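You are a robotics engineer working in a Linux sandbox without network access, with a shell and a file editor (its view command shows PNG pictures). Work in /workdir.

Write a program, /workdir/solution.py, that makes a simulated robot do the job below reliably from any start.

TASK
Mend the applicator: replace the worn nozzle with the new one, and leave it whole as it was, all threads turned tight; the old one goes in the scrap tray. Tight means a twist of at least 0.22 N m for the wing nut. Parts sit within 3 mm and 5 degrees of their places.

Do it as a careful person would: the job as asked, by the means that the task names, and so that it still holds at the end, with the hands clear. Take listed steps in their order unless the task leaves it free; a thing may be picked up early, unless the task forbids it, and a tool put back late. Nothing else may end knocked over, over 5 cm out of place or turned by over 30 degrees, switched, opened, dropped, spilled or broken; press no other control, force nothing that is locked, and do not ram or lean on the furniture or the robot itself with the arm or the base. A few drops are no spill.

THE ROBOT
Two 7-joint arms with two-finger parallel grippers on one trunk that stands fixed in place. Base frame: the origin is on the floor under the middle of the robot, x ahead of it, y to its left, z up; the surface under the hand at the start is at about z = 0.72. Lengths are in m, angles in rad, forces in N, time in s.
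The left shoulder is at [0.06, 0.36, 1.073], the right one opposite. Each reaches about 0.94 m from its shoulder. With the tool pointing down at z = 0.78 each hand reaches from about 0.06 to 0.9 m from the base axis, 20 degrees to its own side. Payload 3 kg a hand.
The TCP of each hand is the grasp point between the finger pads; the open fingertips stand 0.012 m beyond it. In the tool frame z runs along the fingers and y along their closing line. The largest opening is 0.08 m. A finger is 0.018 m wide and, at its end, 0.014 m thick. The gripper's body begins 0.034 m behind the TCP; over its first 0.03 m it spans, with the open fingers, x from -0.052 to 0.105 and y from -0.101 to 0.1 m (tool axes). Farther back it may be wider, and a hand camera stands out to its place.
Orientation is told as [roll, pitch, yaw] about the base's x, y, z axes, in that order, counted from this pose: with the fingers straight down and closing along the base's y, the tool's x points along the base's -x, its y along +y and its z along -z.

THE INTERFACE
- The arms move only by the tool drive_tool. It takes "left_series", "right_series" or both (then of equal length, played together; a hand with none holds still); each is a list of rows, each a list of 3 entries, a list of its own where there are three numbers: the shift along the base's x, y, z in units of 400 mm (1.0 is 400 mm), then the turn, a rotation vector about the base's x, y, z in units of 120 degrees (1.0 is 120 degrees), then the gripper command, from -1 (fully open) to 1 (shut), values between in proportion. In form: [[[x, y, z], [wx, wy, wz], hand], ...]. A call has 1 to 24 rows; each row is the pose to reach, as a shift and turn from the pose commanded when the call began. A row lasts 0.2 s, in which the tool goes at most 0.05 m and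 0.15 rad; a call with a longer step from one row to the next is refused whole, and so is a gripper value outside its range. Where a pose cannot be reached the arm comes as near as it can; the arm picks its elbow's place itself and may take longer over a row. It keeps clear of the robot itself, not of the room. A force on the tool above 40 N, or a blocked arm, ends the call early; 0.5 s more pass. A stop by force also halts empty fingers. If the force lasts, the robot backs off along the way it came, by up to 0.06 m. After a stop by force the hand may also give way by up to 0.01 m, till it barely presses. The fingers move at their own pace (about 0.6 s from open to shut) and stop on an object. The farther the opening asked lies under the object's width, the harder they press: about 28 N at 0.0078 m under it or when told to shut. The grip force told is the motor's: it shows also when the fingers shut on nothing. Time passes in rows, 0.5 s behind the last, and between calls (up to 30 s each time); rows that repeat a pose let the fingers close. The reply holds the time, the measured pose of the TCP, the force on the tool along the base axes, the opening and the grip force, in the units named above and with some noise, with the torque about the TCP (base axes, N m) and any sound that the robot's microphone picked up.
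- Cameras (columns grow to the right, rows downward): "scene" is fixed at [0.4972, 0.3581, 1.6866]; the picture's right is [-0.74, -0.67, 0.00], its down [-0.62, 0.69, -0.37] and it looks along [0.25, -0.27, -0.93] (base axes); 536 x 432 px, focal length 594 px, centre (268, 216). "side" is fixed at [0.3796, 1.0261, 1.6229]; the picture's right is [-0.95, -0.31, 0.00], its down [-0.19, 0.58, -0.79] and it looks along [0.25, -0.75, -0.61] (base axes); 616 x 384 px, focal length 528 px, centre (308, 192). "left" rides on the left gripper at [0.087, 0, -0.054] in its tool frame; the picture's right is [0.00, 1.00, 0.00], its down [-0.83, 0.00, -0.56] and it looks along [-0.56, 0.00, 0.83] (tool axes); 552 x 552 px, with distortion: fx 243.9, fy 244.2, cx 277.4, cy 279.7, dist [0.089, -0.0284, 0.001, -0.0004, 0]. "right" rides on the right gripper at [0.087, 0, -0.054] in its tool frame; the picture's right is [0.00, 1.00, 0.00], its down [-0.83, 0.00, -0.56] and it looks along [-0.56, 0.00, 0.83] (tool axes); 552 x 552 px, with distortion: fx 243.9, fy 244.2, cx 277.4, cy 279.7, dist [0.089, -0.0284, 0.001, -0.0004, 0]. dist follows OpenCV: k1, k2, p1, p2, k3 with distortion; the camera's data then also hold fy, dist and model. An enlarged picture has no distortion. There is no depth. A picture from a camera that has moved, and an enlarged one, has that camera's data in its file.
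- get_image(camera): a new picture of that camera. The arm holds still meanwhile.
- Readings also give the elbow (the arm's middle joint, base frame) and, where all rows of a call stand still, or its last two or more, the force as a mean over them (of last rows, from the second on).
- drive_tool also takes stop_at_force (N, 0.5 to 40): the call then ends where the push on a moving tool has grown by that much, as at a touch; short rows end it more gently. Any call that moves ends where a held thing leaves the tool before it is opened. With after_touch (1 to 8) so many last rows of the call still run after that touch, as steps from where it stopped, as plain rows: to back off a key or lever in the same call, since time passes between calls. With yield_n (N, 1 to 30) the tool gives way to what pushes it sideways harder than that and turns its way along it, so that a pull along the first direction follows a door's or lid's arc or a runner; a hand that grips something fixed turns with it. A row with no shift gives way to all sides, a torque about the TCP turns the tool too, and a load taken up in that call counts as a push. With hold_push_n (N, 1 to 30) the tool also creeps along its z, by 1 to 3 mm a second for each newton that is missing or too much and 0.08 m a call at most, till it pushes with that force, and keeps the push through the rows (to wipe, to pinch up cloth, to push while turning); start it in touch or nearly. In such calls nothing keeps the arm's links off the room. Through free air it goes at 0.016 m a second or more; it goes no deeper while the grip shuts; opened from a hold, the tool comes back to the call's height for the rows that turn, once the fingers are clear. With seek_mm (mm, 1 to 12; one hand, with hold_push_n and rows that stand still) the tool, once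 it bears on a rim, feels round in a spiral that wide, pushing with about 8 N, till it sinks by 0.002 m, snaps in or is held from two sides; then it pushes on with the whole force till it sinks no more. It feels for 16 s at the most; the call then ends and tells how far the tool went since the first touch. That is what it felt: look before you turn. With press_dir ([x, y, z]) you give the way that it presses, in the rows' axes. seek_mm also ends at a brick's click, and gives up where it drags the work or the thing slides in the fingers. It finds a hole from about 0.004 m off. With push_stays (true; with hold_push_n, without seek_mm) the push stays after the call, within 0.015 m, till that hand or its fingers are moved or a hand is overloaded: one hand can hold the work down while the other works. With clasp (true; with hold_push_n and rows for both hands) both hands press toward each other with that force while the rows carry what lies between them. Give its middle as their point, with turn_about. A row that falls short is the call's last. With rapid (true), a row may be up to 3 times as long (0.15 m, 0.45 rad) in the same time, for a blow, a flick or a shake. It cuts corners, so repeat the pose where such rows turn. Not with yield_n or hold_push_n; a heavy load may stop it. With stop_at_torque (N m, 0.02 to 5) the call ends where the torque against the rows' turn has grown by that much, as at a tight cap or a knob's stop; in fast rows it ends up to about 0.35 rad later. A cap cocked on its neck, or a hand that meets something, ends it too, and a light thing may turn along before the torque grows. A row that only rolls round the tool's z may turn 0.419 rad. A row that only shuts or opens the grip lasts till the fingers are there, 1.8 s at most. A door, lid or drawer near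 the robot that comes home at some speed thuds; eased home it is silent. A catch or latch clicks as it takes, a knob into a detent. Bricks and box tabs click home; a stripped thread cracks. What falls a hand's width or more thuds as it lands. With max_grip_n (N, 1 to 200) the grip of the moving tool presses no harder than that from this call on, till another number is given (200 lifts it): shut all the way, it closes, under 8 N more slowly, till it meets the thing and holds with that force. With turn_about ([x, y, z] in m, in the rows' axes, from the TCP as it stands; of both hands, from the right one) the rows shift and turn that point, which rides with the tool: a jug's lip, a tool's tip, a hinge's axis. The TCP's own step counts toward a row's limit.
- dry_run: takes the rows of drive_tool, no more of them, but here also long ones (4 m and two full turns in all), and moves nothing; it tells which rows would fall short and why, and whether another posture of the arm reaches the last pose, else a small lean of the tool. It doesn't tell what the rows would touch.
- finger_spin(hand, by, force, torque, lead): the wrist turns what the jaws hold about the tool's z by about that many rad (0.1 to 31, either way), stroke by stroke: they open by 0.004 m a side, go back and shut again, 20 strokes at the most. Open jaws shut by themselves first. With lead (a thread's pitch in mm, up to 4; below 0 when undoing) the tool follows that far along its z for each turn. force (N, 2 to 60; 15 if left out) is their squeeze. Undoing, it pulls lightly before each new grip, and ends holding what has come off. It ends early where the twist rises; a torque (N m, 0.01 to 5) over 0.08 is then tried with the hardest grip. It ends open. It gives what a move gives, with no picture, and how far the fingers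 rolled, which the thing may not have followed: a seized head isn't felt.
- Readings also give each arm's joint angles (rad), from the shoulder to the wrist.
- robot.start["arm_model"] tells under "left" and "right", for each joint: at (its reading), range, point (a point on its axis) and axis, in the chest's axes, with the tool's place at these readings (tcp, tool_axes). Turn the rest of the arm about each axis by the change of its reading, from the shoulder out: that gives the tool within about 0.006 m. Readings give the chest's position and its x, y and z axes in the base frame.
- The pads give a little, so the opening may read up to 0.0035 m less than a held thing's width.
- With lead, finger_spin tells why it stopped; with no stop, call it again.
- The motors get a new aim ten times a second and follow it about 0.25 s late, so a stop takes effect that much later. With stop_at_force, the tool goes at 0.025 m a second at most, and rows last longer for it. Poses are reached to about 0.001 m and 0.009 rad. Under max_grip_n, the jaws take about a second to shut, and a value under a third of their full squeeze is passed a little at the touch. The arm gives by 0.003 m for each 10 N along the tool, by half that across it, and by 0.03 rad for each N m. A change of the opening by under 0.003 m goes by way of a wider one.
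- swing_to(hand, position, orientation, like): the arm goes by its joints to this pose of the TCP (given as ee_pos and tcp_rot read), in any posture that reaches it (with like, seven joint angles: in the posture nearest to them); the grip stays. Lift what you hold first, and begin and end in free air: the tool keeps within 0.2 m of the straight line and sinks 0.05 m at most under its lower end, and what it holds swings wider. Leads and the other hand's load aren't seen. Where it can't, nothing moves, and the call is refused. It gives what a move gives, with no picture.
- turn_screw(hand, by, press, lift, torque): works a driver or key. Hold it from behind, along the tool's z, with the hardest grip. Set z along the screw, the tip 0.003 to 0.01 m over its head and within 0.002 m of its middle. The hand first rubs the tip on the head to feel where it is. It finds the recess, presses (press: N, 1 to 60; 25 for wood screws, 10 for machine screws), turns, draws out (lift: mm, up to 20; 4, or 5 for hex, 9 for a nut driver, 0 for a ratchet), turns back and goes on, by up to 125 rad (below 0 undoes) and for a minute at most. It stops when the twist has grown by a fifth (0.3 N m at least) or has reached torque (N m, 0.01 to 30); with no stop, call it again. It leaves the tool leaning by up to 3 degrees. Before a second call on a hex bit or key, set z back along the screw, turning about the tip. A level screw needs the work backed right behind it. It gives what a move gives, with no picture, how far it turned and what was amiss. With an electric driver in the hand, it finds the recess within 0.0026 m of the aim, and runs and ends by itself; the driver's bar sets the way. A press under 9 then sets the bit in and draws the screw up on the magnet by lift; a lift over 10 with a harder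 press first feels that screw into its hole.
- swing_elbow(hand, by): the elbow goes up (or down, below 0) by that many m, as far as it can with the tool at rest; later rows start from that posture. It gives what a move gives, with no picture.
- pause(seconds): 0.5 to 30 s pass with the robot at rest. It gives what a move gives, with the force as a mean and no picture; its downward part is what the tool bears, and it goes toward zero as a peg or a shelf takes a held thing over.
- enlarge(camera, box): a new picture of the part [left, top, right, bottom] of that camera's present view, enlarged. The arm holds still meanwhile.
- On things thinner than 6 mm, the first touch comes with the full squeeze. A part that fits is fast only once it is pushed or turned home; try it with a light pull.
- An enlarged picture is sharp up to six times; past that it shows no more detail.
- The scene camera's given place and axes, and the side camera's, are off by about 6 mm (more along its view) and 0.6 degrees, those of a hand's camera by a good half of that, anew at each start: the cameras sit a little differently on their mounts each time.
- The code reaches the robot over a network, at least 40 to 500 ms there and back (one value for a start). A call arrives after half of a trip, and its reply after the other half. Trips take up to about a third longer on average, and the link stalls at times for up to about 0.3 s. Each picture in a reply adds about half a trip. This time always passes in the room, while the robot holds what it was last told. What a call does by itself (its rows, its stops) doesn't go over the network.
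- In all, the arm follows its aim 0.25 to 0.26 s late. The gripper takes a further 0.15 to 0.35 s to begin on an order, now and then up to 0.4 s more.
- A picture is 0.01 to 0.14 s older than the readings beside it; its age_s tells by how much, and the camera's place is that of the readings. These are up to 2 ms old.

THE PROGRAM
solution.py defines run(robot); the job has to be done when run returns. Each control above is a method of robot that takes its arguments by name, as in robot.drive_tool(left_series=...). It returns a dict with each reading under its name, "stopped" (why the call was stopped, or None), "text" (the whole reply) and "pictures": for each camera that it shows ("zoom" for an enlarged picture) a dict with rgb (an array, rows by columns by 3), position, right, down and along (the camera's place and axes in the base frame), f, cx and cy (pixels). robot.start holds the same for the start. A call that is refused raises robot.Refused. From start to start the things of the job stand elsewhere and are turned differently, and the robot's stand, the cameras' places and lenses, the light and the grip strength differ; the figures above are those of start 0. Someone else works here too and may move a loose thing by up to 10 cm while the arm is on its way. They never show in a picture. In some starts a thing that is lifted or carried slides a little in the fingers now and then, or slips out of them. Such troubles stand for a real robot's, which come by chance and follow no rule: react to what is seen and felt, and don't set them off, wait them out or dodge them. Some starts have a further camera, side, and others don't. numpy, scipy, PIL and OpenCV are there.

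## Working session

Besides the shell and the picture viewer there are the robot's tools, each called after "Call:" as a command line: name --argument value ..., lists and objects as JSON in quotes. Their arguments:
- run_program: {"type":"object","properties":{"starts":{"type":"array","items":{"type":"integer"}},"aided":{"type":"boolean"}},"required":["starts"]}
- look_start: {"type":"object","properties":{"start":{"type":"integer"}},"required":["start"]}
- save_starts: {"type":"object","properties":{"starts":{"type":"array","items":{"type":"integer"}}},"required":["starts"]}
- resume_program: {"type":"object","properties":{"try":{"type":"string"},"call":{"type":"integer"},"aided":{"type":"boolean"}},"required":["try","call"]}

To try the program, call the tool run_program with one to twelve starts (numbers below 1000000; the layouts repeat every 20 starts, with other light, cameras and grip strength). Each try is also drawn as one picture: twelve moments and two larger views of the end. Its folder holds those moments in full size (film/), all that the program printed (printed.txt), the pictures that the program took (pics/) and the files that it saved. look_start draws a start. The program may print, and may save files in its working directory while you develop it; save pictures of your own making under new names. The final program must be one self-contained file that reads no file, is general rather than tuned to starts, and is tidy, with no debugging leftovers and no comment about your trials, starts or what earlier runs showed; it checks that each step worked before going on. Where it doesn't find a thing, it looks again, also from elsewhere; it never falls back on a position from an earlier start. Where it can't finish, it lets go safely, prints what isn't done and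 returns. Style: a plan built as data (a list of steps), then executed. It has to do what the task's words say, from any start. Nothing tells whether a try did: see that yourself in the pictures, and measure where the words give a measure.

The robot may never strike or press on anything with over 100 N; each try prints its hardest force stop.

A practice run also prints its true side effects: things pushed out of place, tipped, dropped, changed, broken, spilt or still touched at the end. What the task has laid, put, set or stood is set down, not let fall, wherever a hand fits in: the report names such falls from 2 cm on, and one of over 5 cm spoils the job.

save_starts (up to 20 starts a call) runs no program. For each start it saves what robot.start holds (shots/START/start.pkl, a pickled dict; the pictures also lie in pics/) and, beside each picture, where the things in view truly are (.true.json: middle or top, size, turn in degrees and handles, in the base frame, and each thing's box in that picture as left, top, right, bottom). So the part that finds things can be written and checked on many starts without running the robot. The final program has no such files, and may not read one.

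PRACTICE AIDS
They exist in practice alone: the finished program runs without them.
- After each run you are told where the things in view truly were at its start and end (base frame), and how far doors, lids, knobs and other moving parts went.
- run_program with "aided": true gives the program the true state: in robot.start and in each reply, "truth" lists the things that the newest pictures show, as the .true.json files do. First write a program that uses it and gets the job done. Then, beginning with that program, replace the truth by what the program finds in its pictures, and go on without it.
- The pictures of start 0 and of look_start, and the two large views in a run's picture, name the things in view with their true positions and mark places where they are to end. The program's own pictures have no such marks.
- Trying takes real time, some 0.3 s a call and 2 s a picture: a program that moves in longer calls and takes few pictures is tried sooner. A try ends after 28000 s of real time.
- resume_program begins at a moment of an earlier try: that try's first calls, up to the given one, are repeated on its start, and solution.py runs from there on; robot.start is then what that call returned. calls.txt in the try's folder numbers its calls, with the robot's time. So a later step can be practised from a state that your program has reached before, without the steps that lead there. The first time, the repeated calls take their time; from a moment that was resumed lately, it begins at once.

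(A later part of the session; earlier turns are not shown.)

View /workdir/view/scenes0.png

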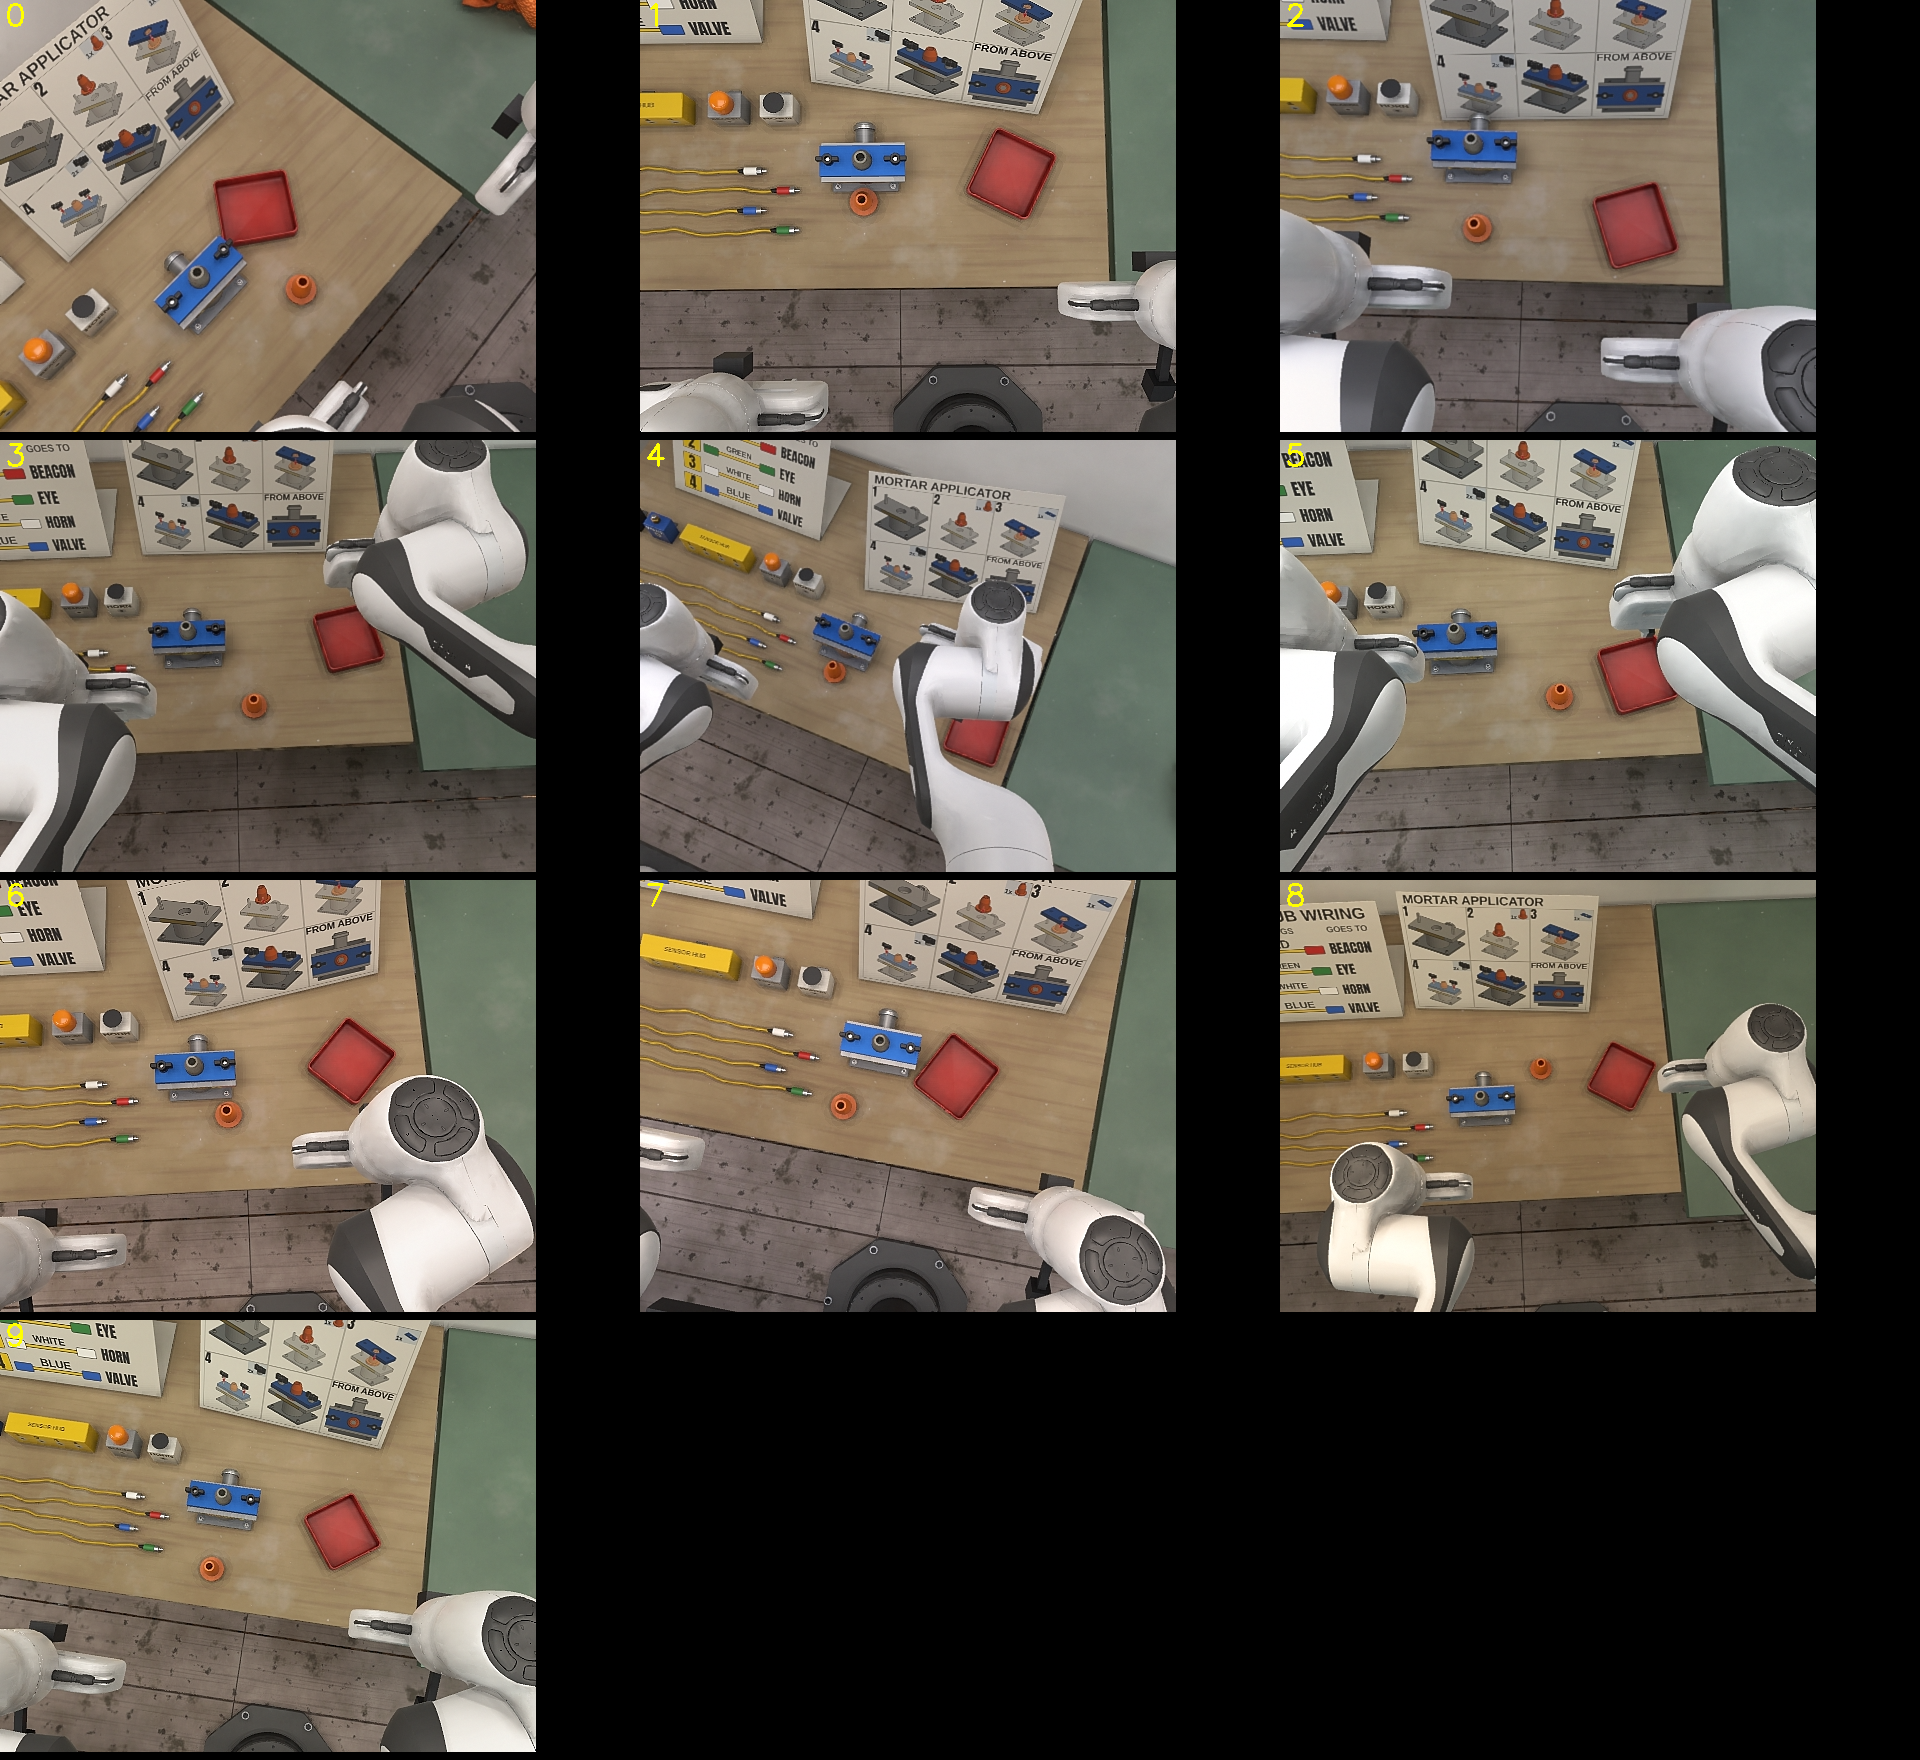

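View /workdir/view/scenes1.png

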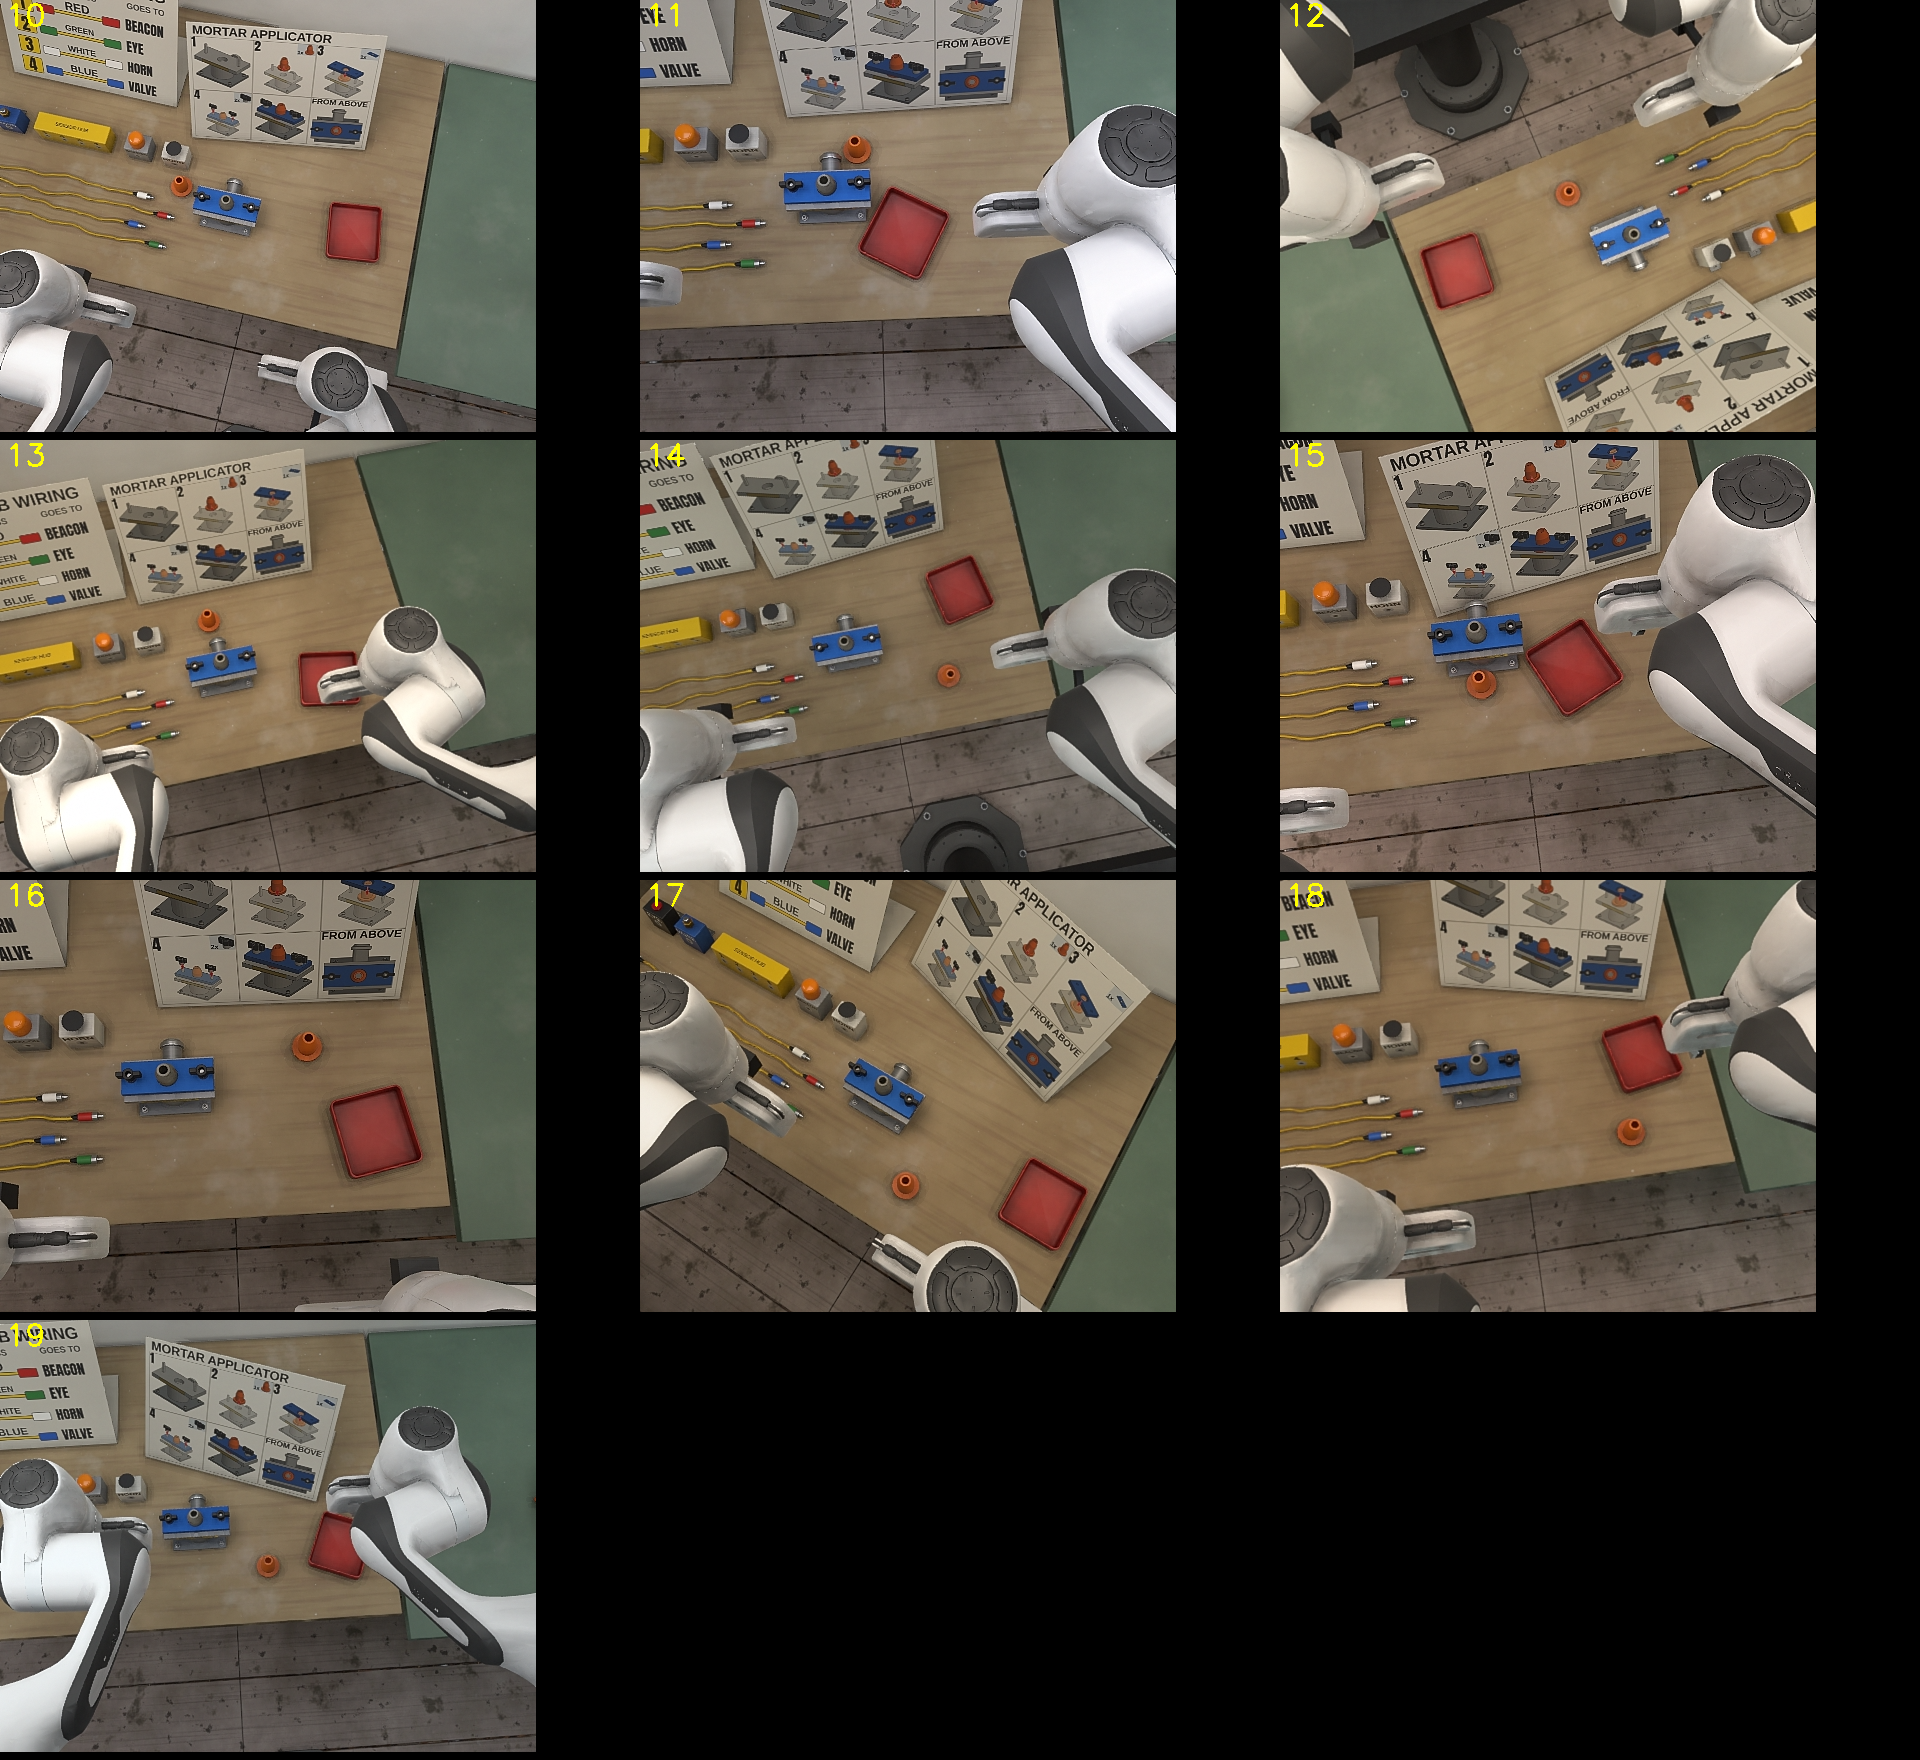

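```bash
cd /workdir; cat > lib_dev.py <<'EOF'
import numpy as np, pickle, cv2
from scipy.spatial.transform import Rotation as Rot
class H:
    def __init__(s, robot, hand='left'):
        s.r=robot; s.h=hand; s.last=robot.start; s.g=-1.0; s.n=0
    def pos(s): return np.array(s.last[s.h+'_ee_pos'],float)
    def rot(s): return Rot.from_euler('xyz', s.last[s.h+'_tcp_rot'])
    def show(s,tag):
        l=s.last; h=s.h
        print(tag, 't',l.get('time_s'), 'p',l[h+'_ee_pos'],'r',l[h+'_tcp_rot'],'F',l[h+'_wrist_force'],'T',l[h+'_wrist_torque'],'w',l[h+'_grip_width'],'gf',l[h+'_grip_force'],'stop',l['stopped'])
    def rows(s, rows, **kw):
        s.last=s.r.drive_tool(**{s.h+'_series':rows}, **kw); return s.last
    def rel(s, d, rv=(0,0,0), g=None, step=0.04, rstep=0.14, hold=0, **kw):
        if g is not None: s.g=g
        d=np.array(d,float); rv=np.array(rv,float)
        n=int(max(1,np.ceil(np.linalg.norm(d)/step),np.ceil(np.linalg.norm(rv)/rstep)))
        while n+hold>24:
            f=20/n
            s.rel(d*f,rv*f,step=step*1.001,rstep=rstep*1.001,**kw)
            if s.last['stopped']: return s.last
            d=d*(1-f); rv=rv*(1-f); n-=20
        rows=[[list(d*min(i,n)/n/0.4), list(rv*min(i,n)/n/np.radians(120)), s.g] for i in range(1,n+1+hold)]
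        return s.rows(rows, **kw)
    def go(s,p,rpy=(0,0,0),g=None,**kw):
        rv=(Rot.from_euler('xyz',rpy)*s.rot().inv()).as_rotvec()
        return s.rel(np.array(p)-s.pos(),rv,g,**kw)
    def width(s,w,**kw):
        return s.rel((0,0,0),g=1-2*w/0.08,**kw)
    def pic(s,name,cam=None,box=None):
        cam=cam or s.h
        r=s.r.get_image(camera=cam) if box is None else s.r.enlarge(camera=cam,box=list(box))
        p=r['pictures'][cam if box is None else 'zoom']
        cv2.imwrite(name+'.png',p['rgb'][:,:,::-1]); 
        pickle.dump((p,{k:v for k,v in s.last.items() if k!='pictures'}, r.get('truth')),open(name+'.pkl','wb'))
        return r
EOF
cat > exp1.py <<'EOF'
def run(robot):
    h=H(robot)
    print(robot.start.get('truth'))
    r=h.pic('leaf_side','side',(70,95,250,300)); print(r['text']); print(r.keys(), r['pictures']['zoom']['rgb'].shape)
    h.pic('leaf_scene','scene',(0,0,240,265))
    h.pic('app_scene','scene',(150,230,250,335))
    h.pic('app_side','side',(230,225,310,305))
    r=h.go((0.735,0.25,0.95)); print(r['text']); print(r.keys(), r['pictures'].keys())
    h.pic('a1')
    h.go((0.735,0.25,0.88)); h.show('a2')
    h.pic('a2')
    h.pic('a2z',box=(150,180,410,400))
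    h.go((0.735,0.25,0.88),(0,0,np.pi/2)); h.show('a3')
    h.pic('a3')
    h.go((0.735,0.25,0.88),(0,0,-np.pi/2+0.1)); h.show('a4')
    h.pic('a4')
    h.go((0.735,0.25,0.95),(0,0,0)); 
    h.go((0.66,0.2,0.95),(0,-0.6,0)); h.show('a5')
    h.pic('a5')
    h.go((0.66,0.2,0.84),(0,-0.6,0)); h.show('a6')
    h.pic('a6')
    h.go((0.66,0.2,0.95),(0,0,0)); h.show('a6')
    h.go((0.615,0.142,0.82),(0,0,0)); h.show('a7')
    h.pic('a7')
    h.go((0.6,0.25,1.0),(0,0,0)); h.show('a7')
EOF
cat lib_dev.py exp1.py > solution.py
```

```text
(no output)
```

Call:
run_program --starts '[0]' --aided true

```text
start 0: the program ran to its end; ended at 27 s after 22 calls; force stops 0; side effects: none; picture: runs/002_start0/film.png
truly, at the start (base frame, m): new nozzle middle [0.615, 0.142, 0.75], turned -66.0 degrees; clamp plate middle [0.735, 0.25, 0.794], turned -90.0 degrees; wing nut middle [0.735, 0.306, 0.813], turned -90.0 degrees; wing nut middle [0.735, 0.194, 0.813], turned -90.0 degrees; worn nozzle middle [0.735, 0.25, 0.803], turned -90.0 degrees; scrap top [0.768, 0.086, 0.724], turned 143.0 degrees; green plug middle [0.621, 0.395, 0.727], turned 1.0 degrees; blue plug middle [0.657, 0.455, 0.727], turned 1.0 degrees; red plug middle [0.693, 0.395, 0.727], turned 1.0 degrees; white plug middle [0.729, 0.455, 0.727], turned 1.0 degrees
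truly, at the end (base frame, m): new nozzle middle [0.615, 0.142, 0.75], turned -66.0 degrees; clamp plate middle [0.735, 0.25, 0.794], turned -90.0 degrees; wing nut middle [0.735, 0.306, 0.813], turned -90.0 degrees; wing nut middle [0.735, 0.194, 0.813], turned -90.0 degrees; worn nozzle middle [0.735, 0.25, 0.803], turned -90.0 degrees; scrap top [0.768, 0.086, 0.724], turned 143.0 degrees; green plug middle [0.621, 0.395, 0.727], turned 1.0 degrees; red plug middle [0.693, 0.395, 0.727], turned 1.0 degrees; blue plug middle [0.657, 0.455, 0.727], turned 1.0 degrees; scrap tray middle [0.768, 0.086, 0.735], turned 143.0 degrees; white plug middle [0.729, 0.455, 0.727], turned 1.0 degrees
0.054], 'yaw': 1.0, 'tilt': 90, 'foot_top_z': [0.719, 0.735]}]
1.87 times; it has an f, cx and cy of its own
dict_keys(['stopped', 'text', '1.87 times; it has an f, cx and cy of its own', 'truth', 'pictures']) (384, 616, 3)
time_s: 3.5
left_ee_pos: [0.7335, 0.2508, 0.9507]
left_tcp_rot: [0.0, 0.004, 0.0]
left_wrist_force: [0.5, 0.0, 0.2]
left_wrist_torque: [-0.02, 0.02, 0.0]
left_grip_width: 0.0799
left_grip_force: 0.1
left_joint angles: [0.058, 0.534, 0.122, 1.634, -0.075, 0.984, 0.204]
left_elbow: [0.2903, 0.3364, 1.3037]
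right_ee_pos: [0.4787, -0.0773, 1.0552]
right_tcp_rot: [0.0, 0.0, 0.0]
right_wrist_force: [0.4, 0.5, 0.6]
right_wrist_torque: [-0.06, -0.05, 0.04]
right_grip_width: 0.08
right_grip_force: 0.0
right_joint angles: [0.497, -0.108, 0.094, 2.238, 0.012, 1.011, 0.586]
right_elbow: [0.0982, -0.3297, 1.3987]
left joints allow a turn about the tool's z of: [4.189, -2.094]
chest position: [-0.0003, -0.0, 1.0729]
chest axes: [[1.0, -0.0001, 0.0003], [0.0001, 1.0, 0.0], [-0.0003, 0.0, 1.0]]
dict_keys(['stopped', 'text', 'time_s', 'left_ee_pos', 'left_tcp_rot', 'left_wrist_force', 'left_wrist_torque', 'left_grip_width', 'left_grip_force', 'left_joint angles', 'left_elbow', 'right_ee_pos', 'right_tcp_rot', 'right_wrist_force', 'right_wrist_torque', 'right_grip_width', 'right_grip_force', 'right_joint angles', 'right_elbow', "left joints allow a turn about the tool's z of", 'chest position', 'chest axes', 'truth', 'pictures']) dict_keys([])
a2 t 5.0 p [0.7355, 0.2515, 0.8798] r [0.0, 0.0, -0.002] F [0.1, 0.3, 0.6] T [-0.01, 0.01, -0.03] w 0.0799 gf 0.0 stop None
a3 t 8.7 p [0.736, 0.2475, 0.8787] r [0.002, -0.002, 1.577] F [-0.4, 0.4, 0.3] T [-0.01, -0.01, -0.01] w 0.0799 gf 0.2 stop None
a4 t 14.2 p [0.7347, 0.2501, 0.8806] r [-0.002, 0.002, -1.478] F [-0.7, 0.0, 0.0] T [0.01, -0.04, 0.01] w 0.0799 gf 0.0 stop None
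a5 t 19.2 p [0.658, 0.2007, 0.9501] r [0.001, -0.606, 0.0] F [0.6, -0.3, 0.3] T [-0.04, -0.03, -0.03] w 0.0799 gf 0.0 stop None
a6 t 21.1 p [0.6633, 0.1994, 0.8383] r [0.0, -0.599, 0.002] F [0.4, 0.1, 0.3] T [-0.03, 0.01, -0.04] w 0.0799 gf 0.2 stop None
a6 t 23.2 p [0.6571, 0.2004, 0.9512] r [-0.002, 0.004, -0.003] F [-0.5, -0.6, -0.4] T [0.0, 0.03, -0.01] w 0.0799 gf 0.1 stop None
a7 t 24.7 p [0.6171, 0.143, 0.8208] r [0.001, 0.001, -0.002] F [-0.8, 0.7, -0.7] T [-0.02, -0.01, 0.0] w 0.0799 gf 0.1 stop None
a7 t 27.0 p [0.5994, 0.2489, 0.9994] r [-0.004, -0.004, 0.004] F [-0.5, -0.3, 0.1] T [-0.02, -0.01, 0.01] w 0.0799 gf 0.1 stop None
```

```bash
cd /workdir; ls runs/002_start0 runs/002_start0/*/; cat runs/002_start0/calls.txt; cat > mos.py <<'EOF'
import sys, cv2, numpy as np
out=sys.argv[1]; cols=int(sys.argv[2]); fs=sys.argv[3:]
ims=[cv2.imread(f) for f in fs]
H=max(i.shape[0] for i in ims); W=max(i.shape[1] for i in ims)
t=[]
for f,i in zip(fs,ims):
    c=np.zeros((H,W,3),np.uint8); c[:i.shape[0],:i.shape[1]]=i
    cv2.putText(c,f.split('/')[-1],(4,16),0,0.55,(0,255,255),2); t.append(c)
while len(t)%cols: t.append(np.zeros_like(t[0]))
cv2.imwrite(out,np.vstack([np.hstack(t[i:i+cols]) for i in range(0,len(t),cols)]))
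EOF
R=runs/002_start0; python3 mos.py view/m.png 2 $R/leaf_side.png $R/leaf_scene.png $R/app_scene.png $R/app_side.png; python3 mos.py view/m2.png 3 $R/a[1-7]*.png
```

```text
runs/002_start0:
a1.pkl
a1.png
a2.pkl
a2.png
a2z.pkl
a2z.png
a3.pkl
a3.png
a4.pkl
a4.png
a5.pkl
a5.png
a6.pkl
a6.png
a7.pkl
a7.png
app_scene.pkl
app_scene.png
app_side.pkl
app_side.png
calls.txt
film
film.png
leaf_scene.pkl
leaf_scene.png
leaf_side.pkl
leaf_side.png
pics
printed.txt
solution.py

runs/002_start0/film/:
00_0s.png
01_0s.png
02_5s.png
03_5s.png
04_14s.png
05_14s.png
06_20s.png
07_20s.png
08_25s.png
09_25s.png
10_27s.png
11_27s.png

runs/002_start0/pics/:
000_left.json
000_left.png
000_right.json
000_right.png
000_scene.json
000_scene.png
000_side.json
000_side.png
001_zoom.json
001_zoom.png
002_zoom.json
002_zoom.png
003_zoom.json
003_zoom.png
004_zoom.json
004_zoom.png
006_left.json
006_left.png
008_left.json
008_left.png
010_zoom.json
010_zoom.png
012_left.json
012_left.png
015_left.json
015_left.png
018_left.json
018_left.png
021_left.json
021_left.png
025_left.json
025_left.png
1 0.1 s enlarge
2 0.5 s enlarge
3 0.8 s enlarge
4 1.1 s enlarge
5 3.5 s drive_tool
6 3.7 s get_image
7 5.0 s drive_tool
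8 5.2 s get_image
9 5.5 s enlarge
10 8.7 s drive_tool
11 8.9 s get_image
12 14.2 s drive_tool
13 14.4 s get_image
14 17.4 s drive_tool
15 19.2 s drive_tool
16 19.5 s get_image
17 21.1 s drive_tool
18 21.2 s get_image
19 23.2 s drive_tool
20 24.7 s drive_tool
21 24.9 s get_image
22 27.0 s drive_tool
```

View /workdir/view/m.png

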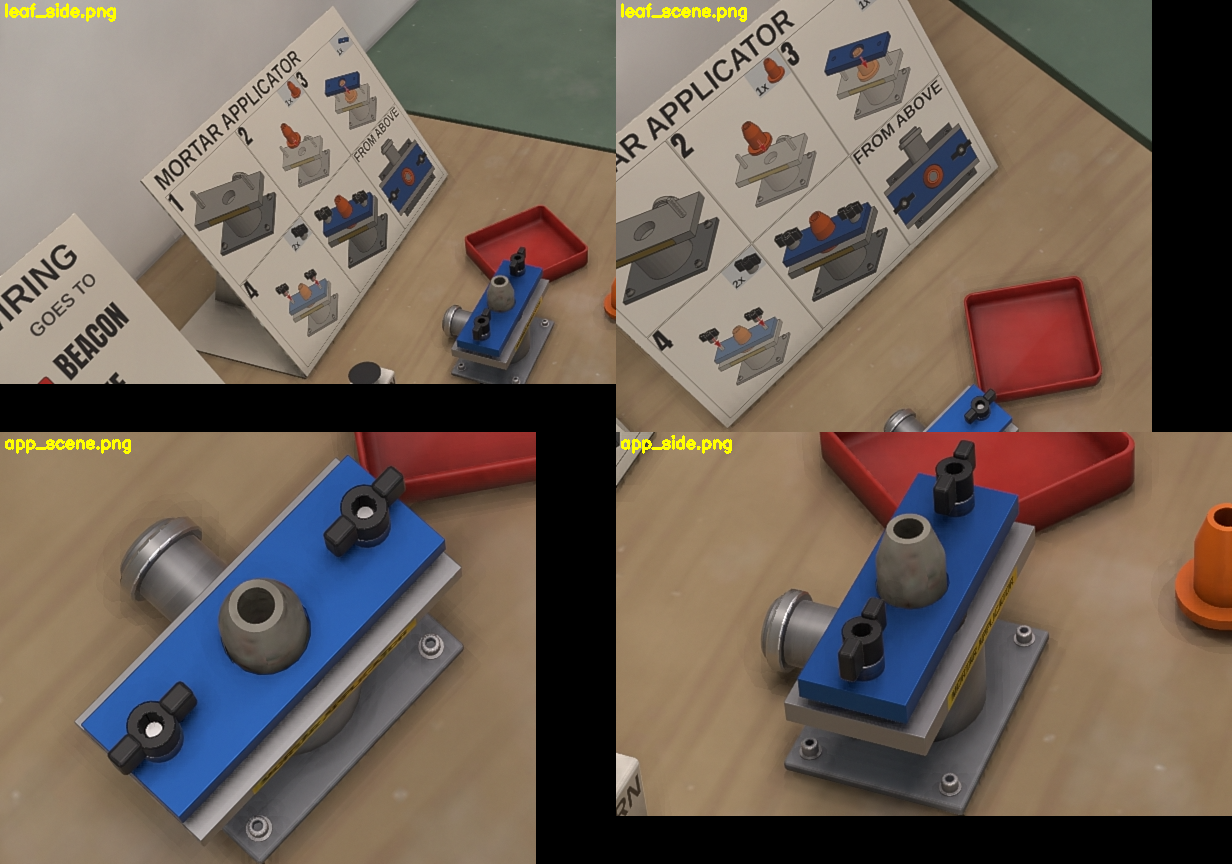

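View /workdir/view/m2.png

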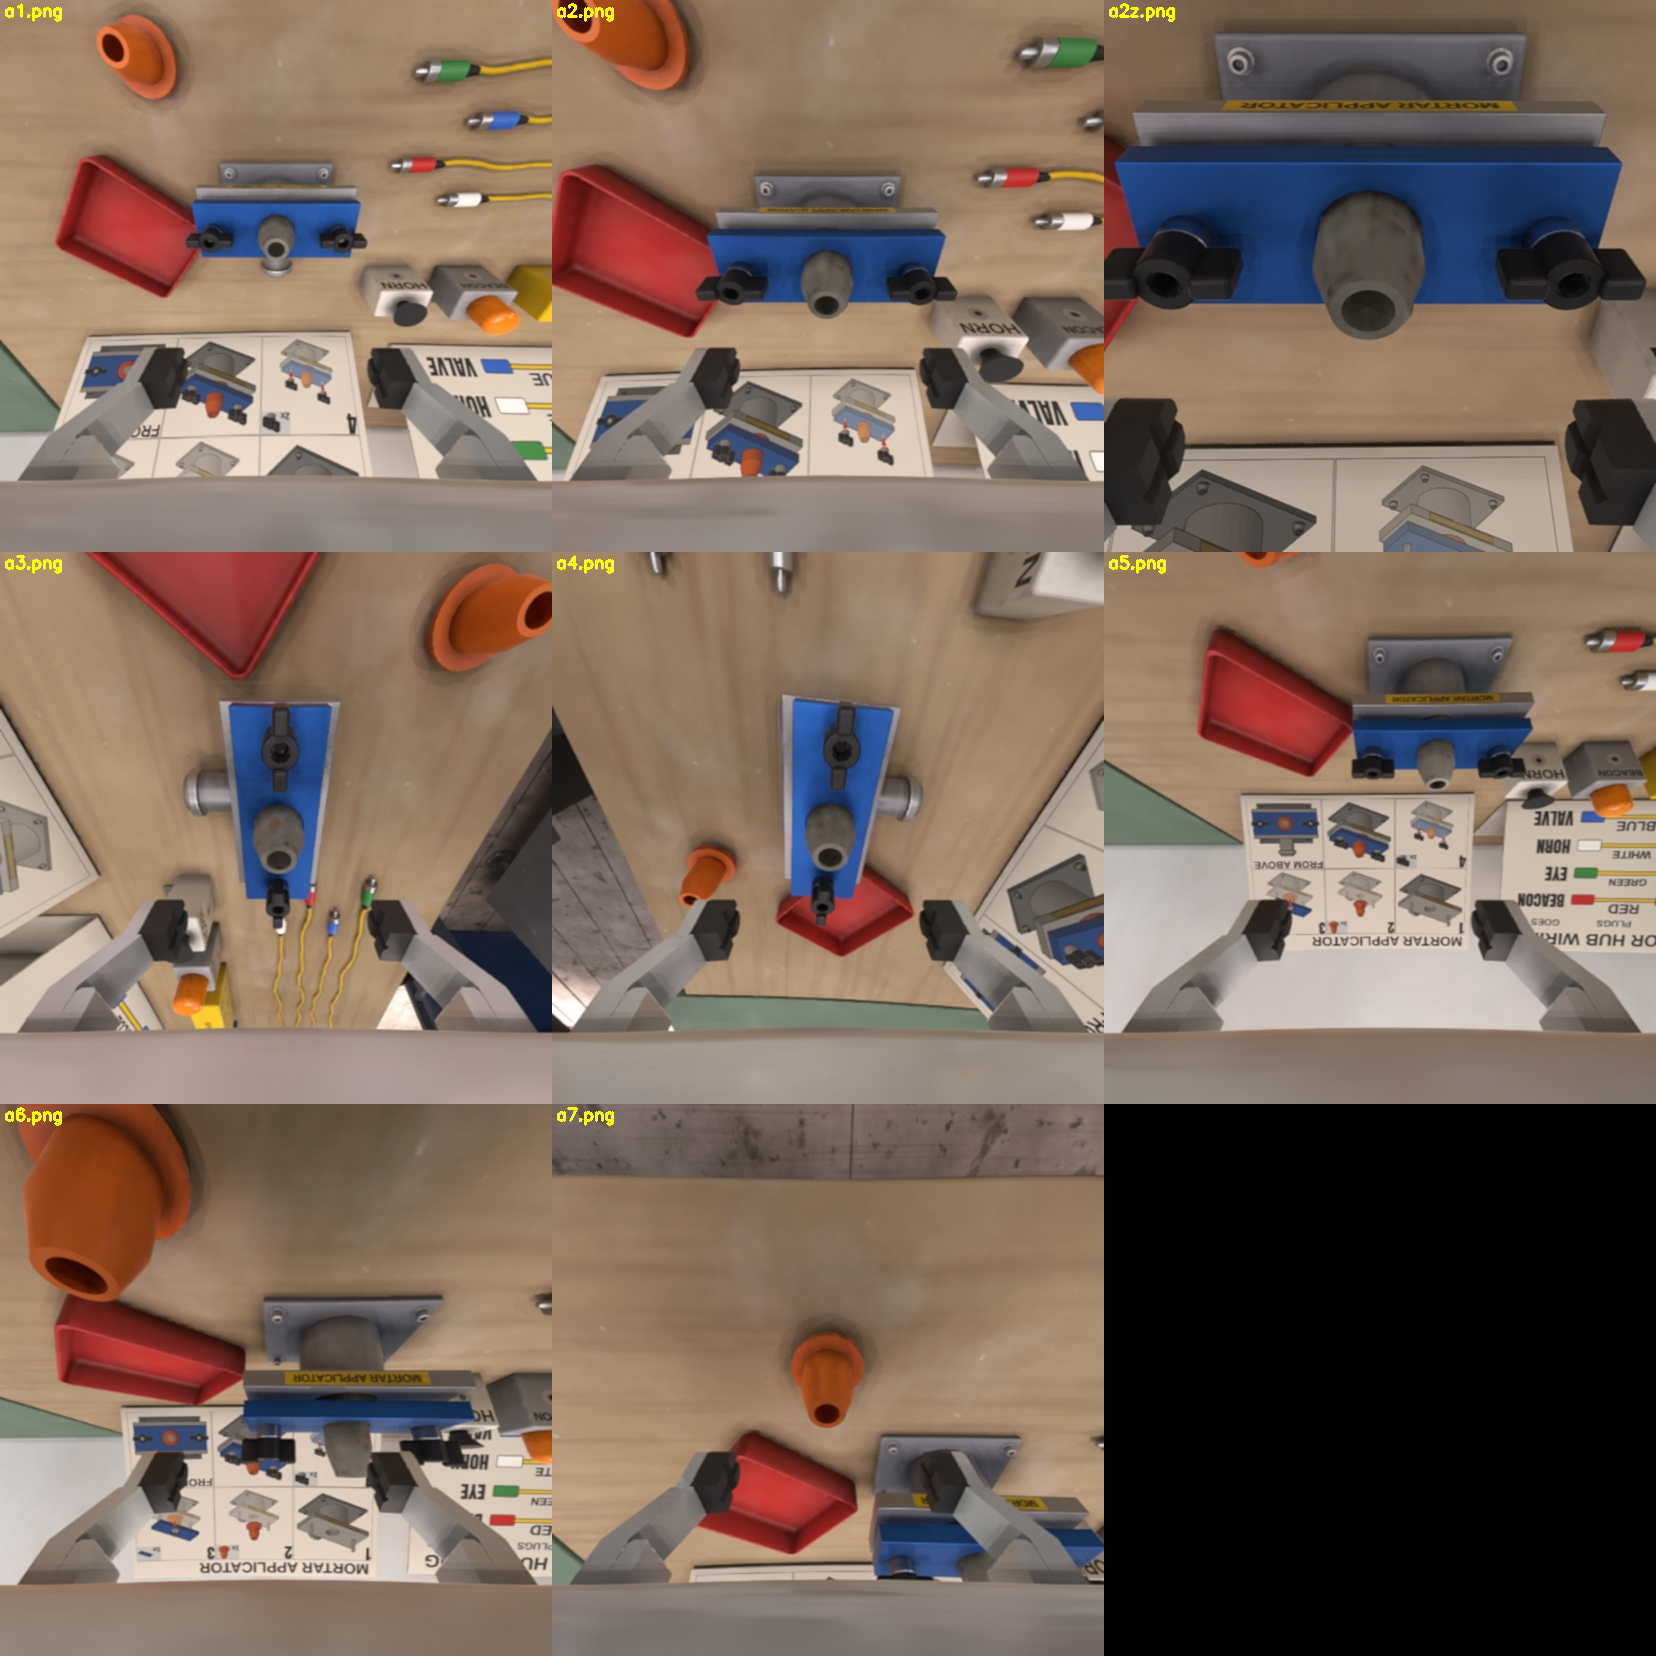

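```bash
cd /workdir; cat > lib_dev.py <<'EOF'
import numpy as np, pickle, cv2
from scipy.spatial.transform import Rotation as Rot
class H:
    def __init__(s, robot, hand='left'):
        s.r=robot; s.h=hand; s.last=robot.start; s.g=1-2*robot.start[hand+'_grip_width']/0.08; s.g=float(np.clip(s.g,-1,1))
        if robot.start[hand+'_grip_force']>5: s.g=1.0
        s.sync()
    def sync(s): s.cp=s.pos(); s.cr=s.rot()
    def pos(s): return np.array(s.last[s.h+'_ee_pos'],float)
    def rot(s): return Rot.from_euler('xyz', s.last[s.h+'_tcp_rot'])
    def tr(s,name):
        return [(t['centre'],t['yaw'],t['tilt']) for t in s.last.get('truth',[]) if t['name']==name]
    def show(s,tag,name=None):
        l=s.last; h=s.h
        extra=[x for x in l['text'].split('\n') if not x.startswith(('left','right','chest','time_s'))]
        print(tag, 't',l.get('time_s'), 'p',l[h+'_ee_pos'],'r',l[h+'_tcp_rot'],'F',l[h+'_wrist_force'],'T',l[h+'_wrist_torque'],'w',l[h+'_grip_width'],'gf',l[h+'_grip_force'],'stop',l['stopped'],extra or '', s.tr(name) if name else '')
    def rows(s, rows, **kw):
        s.last=s.r.drive_tool(**{s.h+'_series':rows}, **kw); return s.last
    def rel(s, d, rv=(0,0,0), g=None, step=0.04, rstep=0.14, hold=0, **kw):
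        if g is not None: s.g=g
        d=np.array(d,float); rv=np.array(rv,float)
        n=int(max(1,np.ceil(np.linalg.norm(d)/step),np.ceil(np.linalg.norm(rv)/rstep)))
        while n+hold>24:
            f=20/n
            s.rel(d*f,rv*f,step=step*1.001,rstep=rstep*1.001,**kw)
            if s.last['stopped']: return s.last
            d=d*(1-f); rv=rv*(1-f); n-=20
        rows=[[list(d*min(i,n)/n/0.4), list(rv*min(i,n)/n/np.radians(120)), s.g] for i in range(1,n+1+hold)]
        s.rows(rows, **kw)
        s.cp=s.cp+d; s.cr=Rot.from_rotvec(rv)*s.cr
        if s.last['stopped']: s.sync()
        return s.last
    def go(s,p,rpy=(0,0,0),g=None,**kw):
        rv=(Rot.from_euler('xyz',rpy)*s.cr.inv()).as_rotvec()
        return s.rel(np.array(p)-s.cp,rv,g,**kw)
    def fine(s,p,rpy,n=3,tol=0.0003):
        for i in range(n):
            e=np.array(p)-s.pos()
            if np.linalg.norm(e)<tol: break
            s.rel(e,(Rot.from_euler('xyz',rpy)*s.rot().inv()).as_rotvec(),hold=1); s.show('  fine')
    def width(s,w,**kw):
        return s.rel((0,0,0),g=float(1-2*w/0.08),**kw)
    def pic(s,name,cam=None,box=None):
        cam=cam or s.h
        r=s.r.get_image(camera=cam) if box is None else s.r.enlarge(camera=cam,box=[int(b) for b in box])
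        p=r['pictures'][cam if box is None else 'zoom']
        cv2.imwrite(name+'.png',p['rgb'][:,:,::-1]); 
        pickle.dump((p,{k:v for k,v in s.last.items() if k!='pictures'}, r.get('truth')),open(name+'.pkl','wb'))
        return r
EOF
cat > exp2.py <<'EOF'
def run(robot):
    h=H(robot)
    N=np.array([0.735,0.306,0.0]); Z=np.array([0,0,1.0]); P=np.pi
    h.go(N+Z*0.9,(0,0,-P/2),g=-0.1); h.show('above')
    h.rel((0,0,0),hold=2); h.show('hold')
    h.go(N+Z*0.845,(0,0,-P/2)); h.show('above2')
    h.rel((0,0,0),hold=2); h.show('hold')
    h.fine(N+Z*0.845,(0,0,-P/2))
    h.pic('b0')
    z=0.819
    for k in range(8):
        h.go(N+Z*z,(0,0,-P/2),step=0.01,hold=1); h.show('down')
        h.fine(N+Z*z,(0,0,-P/2),n=2)
        h.width(0,hold=2); h.show('shut','wing nut')
        if k==0: h.pic('b1'); h.pic('b1s','side',(230,225,310,305))
        for j in range(4):
            h.rel((0,0,0.0),(0,0,P/4),hold=2); h.show(f'turn{k}.{j}','wing nut')
        h.width(0.044); h.show('open','wing nut')
        zs=[t[0][2] for t in h.tr('wing nut') if t[0][1]>0.25]
        if zs: z=zs[0]+0.006
        h.rel((0,0,0.03))
        h.rel((0,0,0),(0,0,-P),rstep=0.4)
        h.pic(f'c{k}')
EOF
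cat lib_dev.py exp2.py > solution.py
```

```text
(no output)
```

Call:
run_program --starts '[0]' --aided true

```text
start 0: the program ran to its end; ended at 171 s after 106 calls; force stops 0; side effects: none; picture: runs/003_start0/film.png
truly, at the start (base frame, m): new nozzle middle [0.615, 0.142, 0.75], turned -66.0 degrees; clamp plate middle [0.735, 0.25, 0.794], turned -90.0 degrees; wing nut middle [0.735, 0.306, 0.813], turned -90.0 degrees; wing nut middle [0.735, 0.194, 0.813], turned -90.0 degrees; worn nozzle middle [0.735, 0.25, 0.803], turned -90.0 degrees; scrap top [0.768, 0.086, 0.724], turned 143.0 degrees; green plug middle [0.621, 0.395, 0.727], turned 1.0 degrees; blue plug middle [0.657, 0.455, 0.727], turned 1.0 degrees; red plug middle [0.693, 0.395, 0.727], turned 1.0 degrees; white plug middle [0.729, 0.455, 0.727], turned 1.0 degrees
truly, at the end (base frame, m): new nozzle middle [0.615, 0.142, 0.75], turned -66.0 degrees; clamp plate middle [0.735, 0.25, 0.794], turned -90.0 degrees; wing nut middle [0.735, 0.306, 0.818], turned -112.0 degrees; wing nut middle [0.735, 0.194, 0.813], turned -90.0 degrees; worn nozzle middle [0.735, 0.25, 0.804], turned -90.0 degrees; scrap top [0.768, 0.086, 0.724], turned 143.0 degrees; red plug middle [0.693, 0.395, 0.727], turned 1.0 degrees; green plug middle [0.621, 0.395, 0.727], turned 1.0 degrees; white plug middle [0.729, 0.455, 0.727], turned 1.0 degrees; blue plug middle [0.657, 0.455, 0.727], turned 1.0 degrees; scrap tray middle [0.768, 0.086, 0.735], turned 143.0 degrees; applicator leaflet middle [1.039, 0.161, 0.853], turned -89.0 degrees
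 -66.0, 0), ([0.735, 0.194, 0.813], -90.0, 0)]
turn6.1 t 140.8 p [0.7336, 0.3056, 0.823] r [-0.002, 0.004, 0.002] F [-4.0, -0.9, 1.4] T [0.01, -0.1, -0.01] w 0.0163 gf 28.2 stop None  [([0.735, 0.306, 0.817], -22.0, 0), ([0.735, 0.194, 0.813], -90.0, 0)]
turn6.2 t 143.2 p [0.7343, 0.3048, 0.8236] r [0.0, 0.005, 0.789] F [-6.9, -3.1, 3.7] T [0.05, -0.05, 0.0] w 0.0163 gf 27.4 stop None  [([0.735, 0.306, 0.817], 23.0, 0), ([0.735, 0.194, 0.813], -90.0, 0)]
turn6.3 t 145.5 p [0.7351, 0.3044, 0.8237] r [0.0, 0.007, 1.574] F [1.4, -4.6, 0.0] T [0.04, 0.06, 0.01] w 0.0163 gf 28.2 stop None  [([0.735, 0.306, 0.817], 68.0, 0), ([0.735, 0.194, 0.813], -90.0, 0)]
open t 147.4 p [0.7351, 0.3044, 0.8238] r [0.0, 0.005, 1.574] F [0.0, 0.4, 0.1] T [0.0, 0.04, 0.0] w 0.0445 gf 0.0 stop None  [([0.735, 0.306, 0.817], 68.0, 0), ([0.735, 0.194, 0.813], -90.0, 0)]
down t 152.5 p [0.7347, 0.3065, 0.8237] r [0.005, 0.0, -1.573] F [0.4, 0.2, 0.0] T [-0.02, 0.0, -0.05] w 0.0445 gf 0.0 stop None  
  fine t 153.6 p [0.7348, 0.3067, 0.8227] r [-0.007, 0.002, -1.572] F [-0.3, 0.1, -0.8] T [0.01, -0.03, 0.0] w 0.0445 gf 0.1 stop None  
  fine t 154.7 p [0.7358, 0.3054, 0.8227] r [-0.002, -0.005, -1.564] F [0.2, 0.3, -0.6] T [-0.02, 0.02, -0.02] w 0.0445 gf 0.1 stop None  
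shut t 156.4 p [0.7351, 0.3058, 0.8227] r [0.002, 0.0, -1.571] F [-2.8, 1.6, 0.6] T [0.01, 0.03, -0.06] w 0.0162 gf 28.2 stop None  [([0.735, 0.306, 0.817], 68.0, 0), ([0.735, 0.194, 0.813], -90.0, 0)]
turn7.0 t 158.7 p [0.735, 0.3057, 0.8228] r [0.002, 0.001, -0.778] F [-4.2, 2.4, 1.0] T [0.03, -0.01, -0.05] w 0.0162 gf 28.1 stop None  [([0.735, 0.306, 0.817], 114.0, 0), ([0.735, 0.194, 0.813], -90.0, 0)]
turn7.1 t 161.1 p [0.735, 0.3056, 0.823] r [0.003, 0.002, 0.002] F [-5.8, 1.4, 2.4] T [-0.04, 0.02, 0.02] w 0.0163 gf 27.5 stop None  [([0.735, 0.306, 0.818], 158.0, 0), ([0.735, 0.194, 0.813], -90.0, 0)]
turn7.2 t 163.4 p [0.7351, 0.3055, 0.8231] r [0.004, -0.002, 0.789] F [-3.7, 3.0, 0.3] T [-0.04, 0.01, 0.0] w 0.0162 gf 27.7 stop None  [([0.735, 0.306, 0.818], -157.0, 0), ([0.735, 0.194, 0.813], -90.0, 0)]
turn7.3 t 165.7 p [0.7349, 0.3057, 0.8231] r [0.004, -0.002, 1.573] F [-4.4, 2.2, 2.8] T [-0.02, 0.03, -0.03] w 0.0162 gf 28.2 stop None  [([0.735, 0.306, 0.818], -112.0, 0), ([0.735, 0.194, 0.813], -90.0, 0)]
open t 167.4 p [0.7348, 0.3057, 0.8231] r [0.004, 0.0, 1.573] F [-0.4, 0.7, 0.8] T [-0.04, 0.0, -0.01] w 0.0444 gf 0.1 stop None  [([0.735, 0.306, 0.818], -112.0, 0), ([0.735, 0.194, 0.813], -90.0, 0)]
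```

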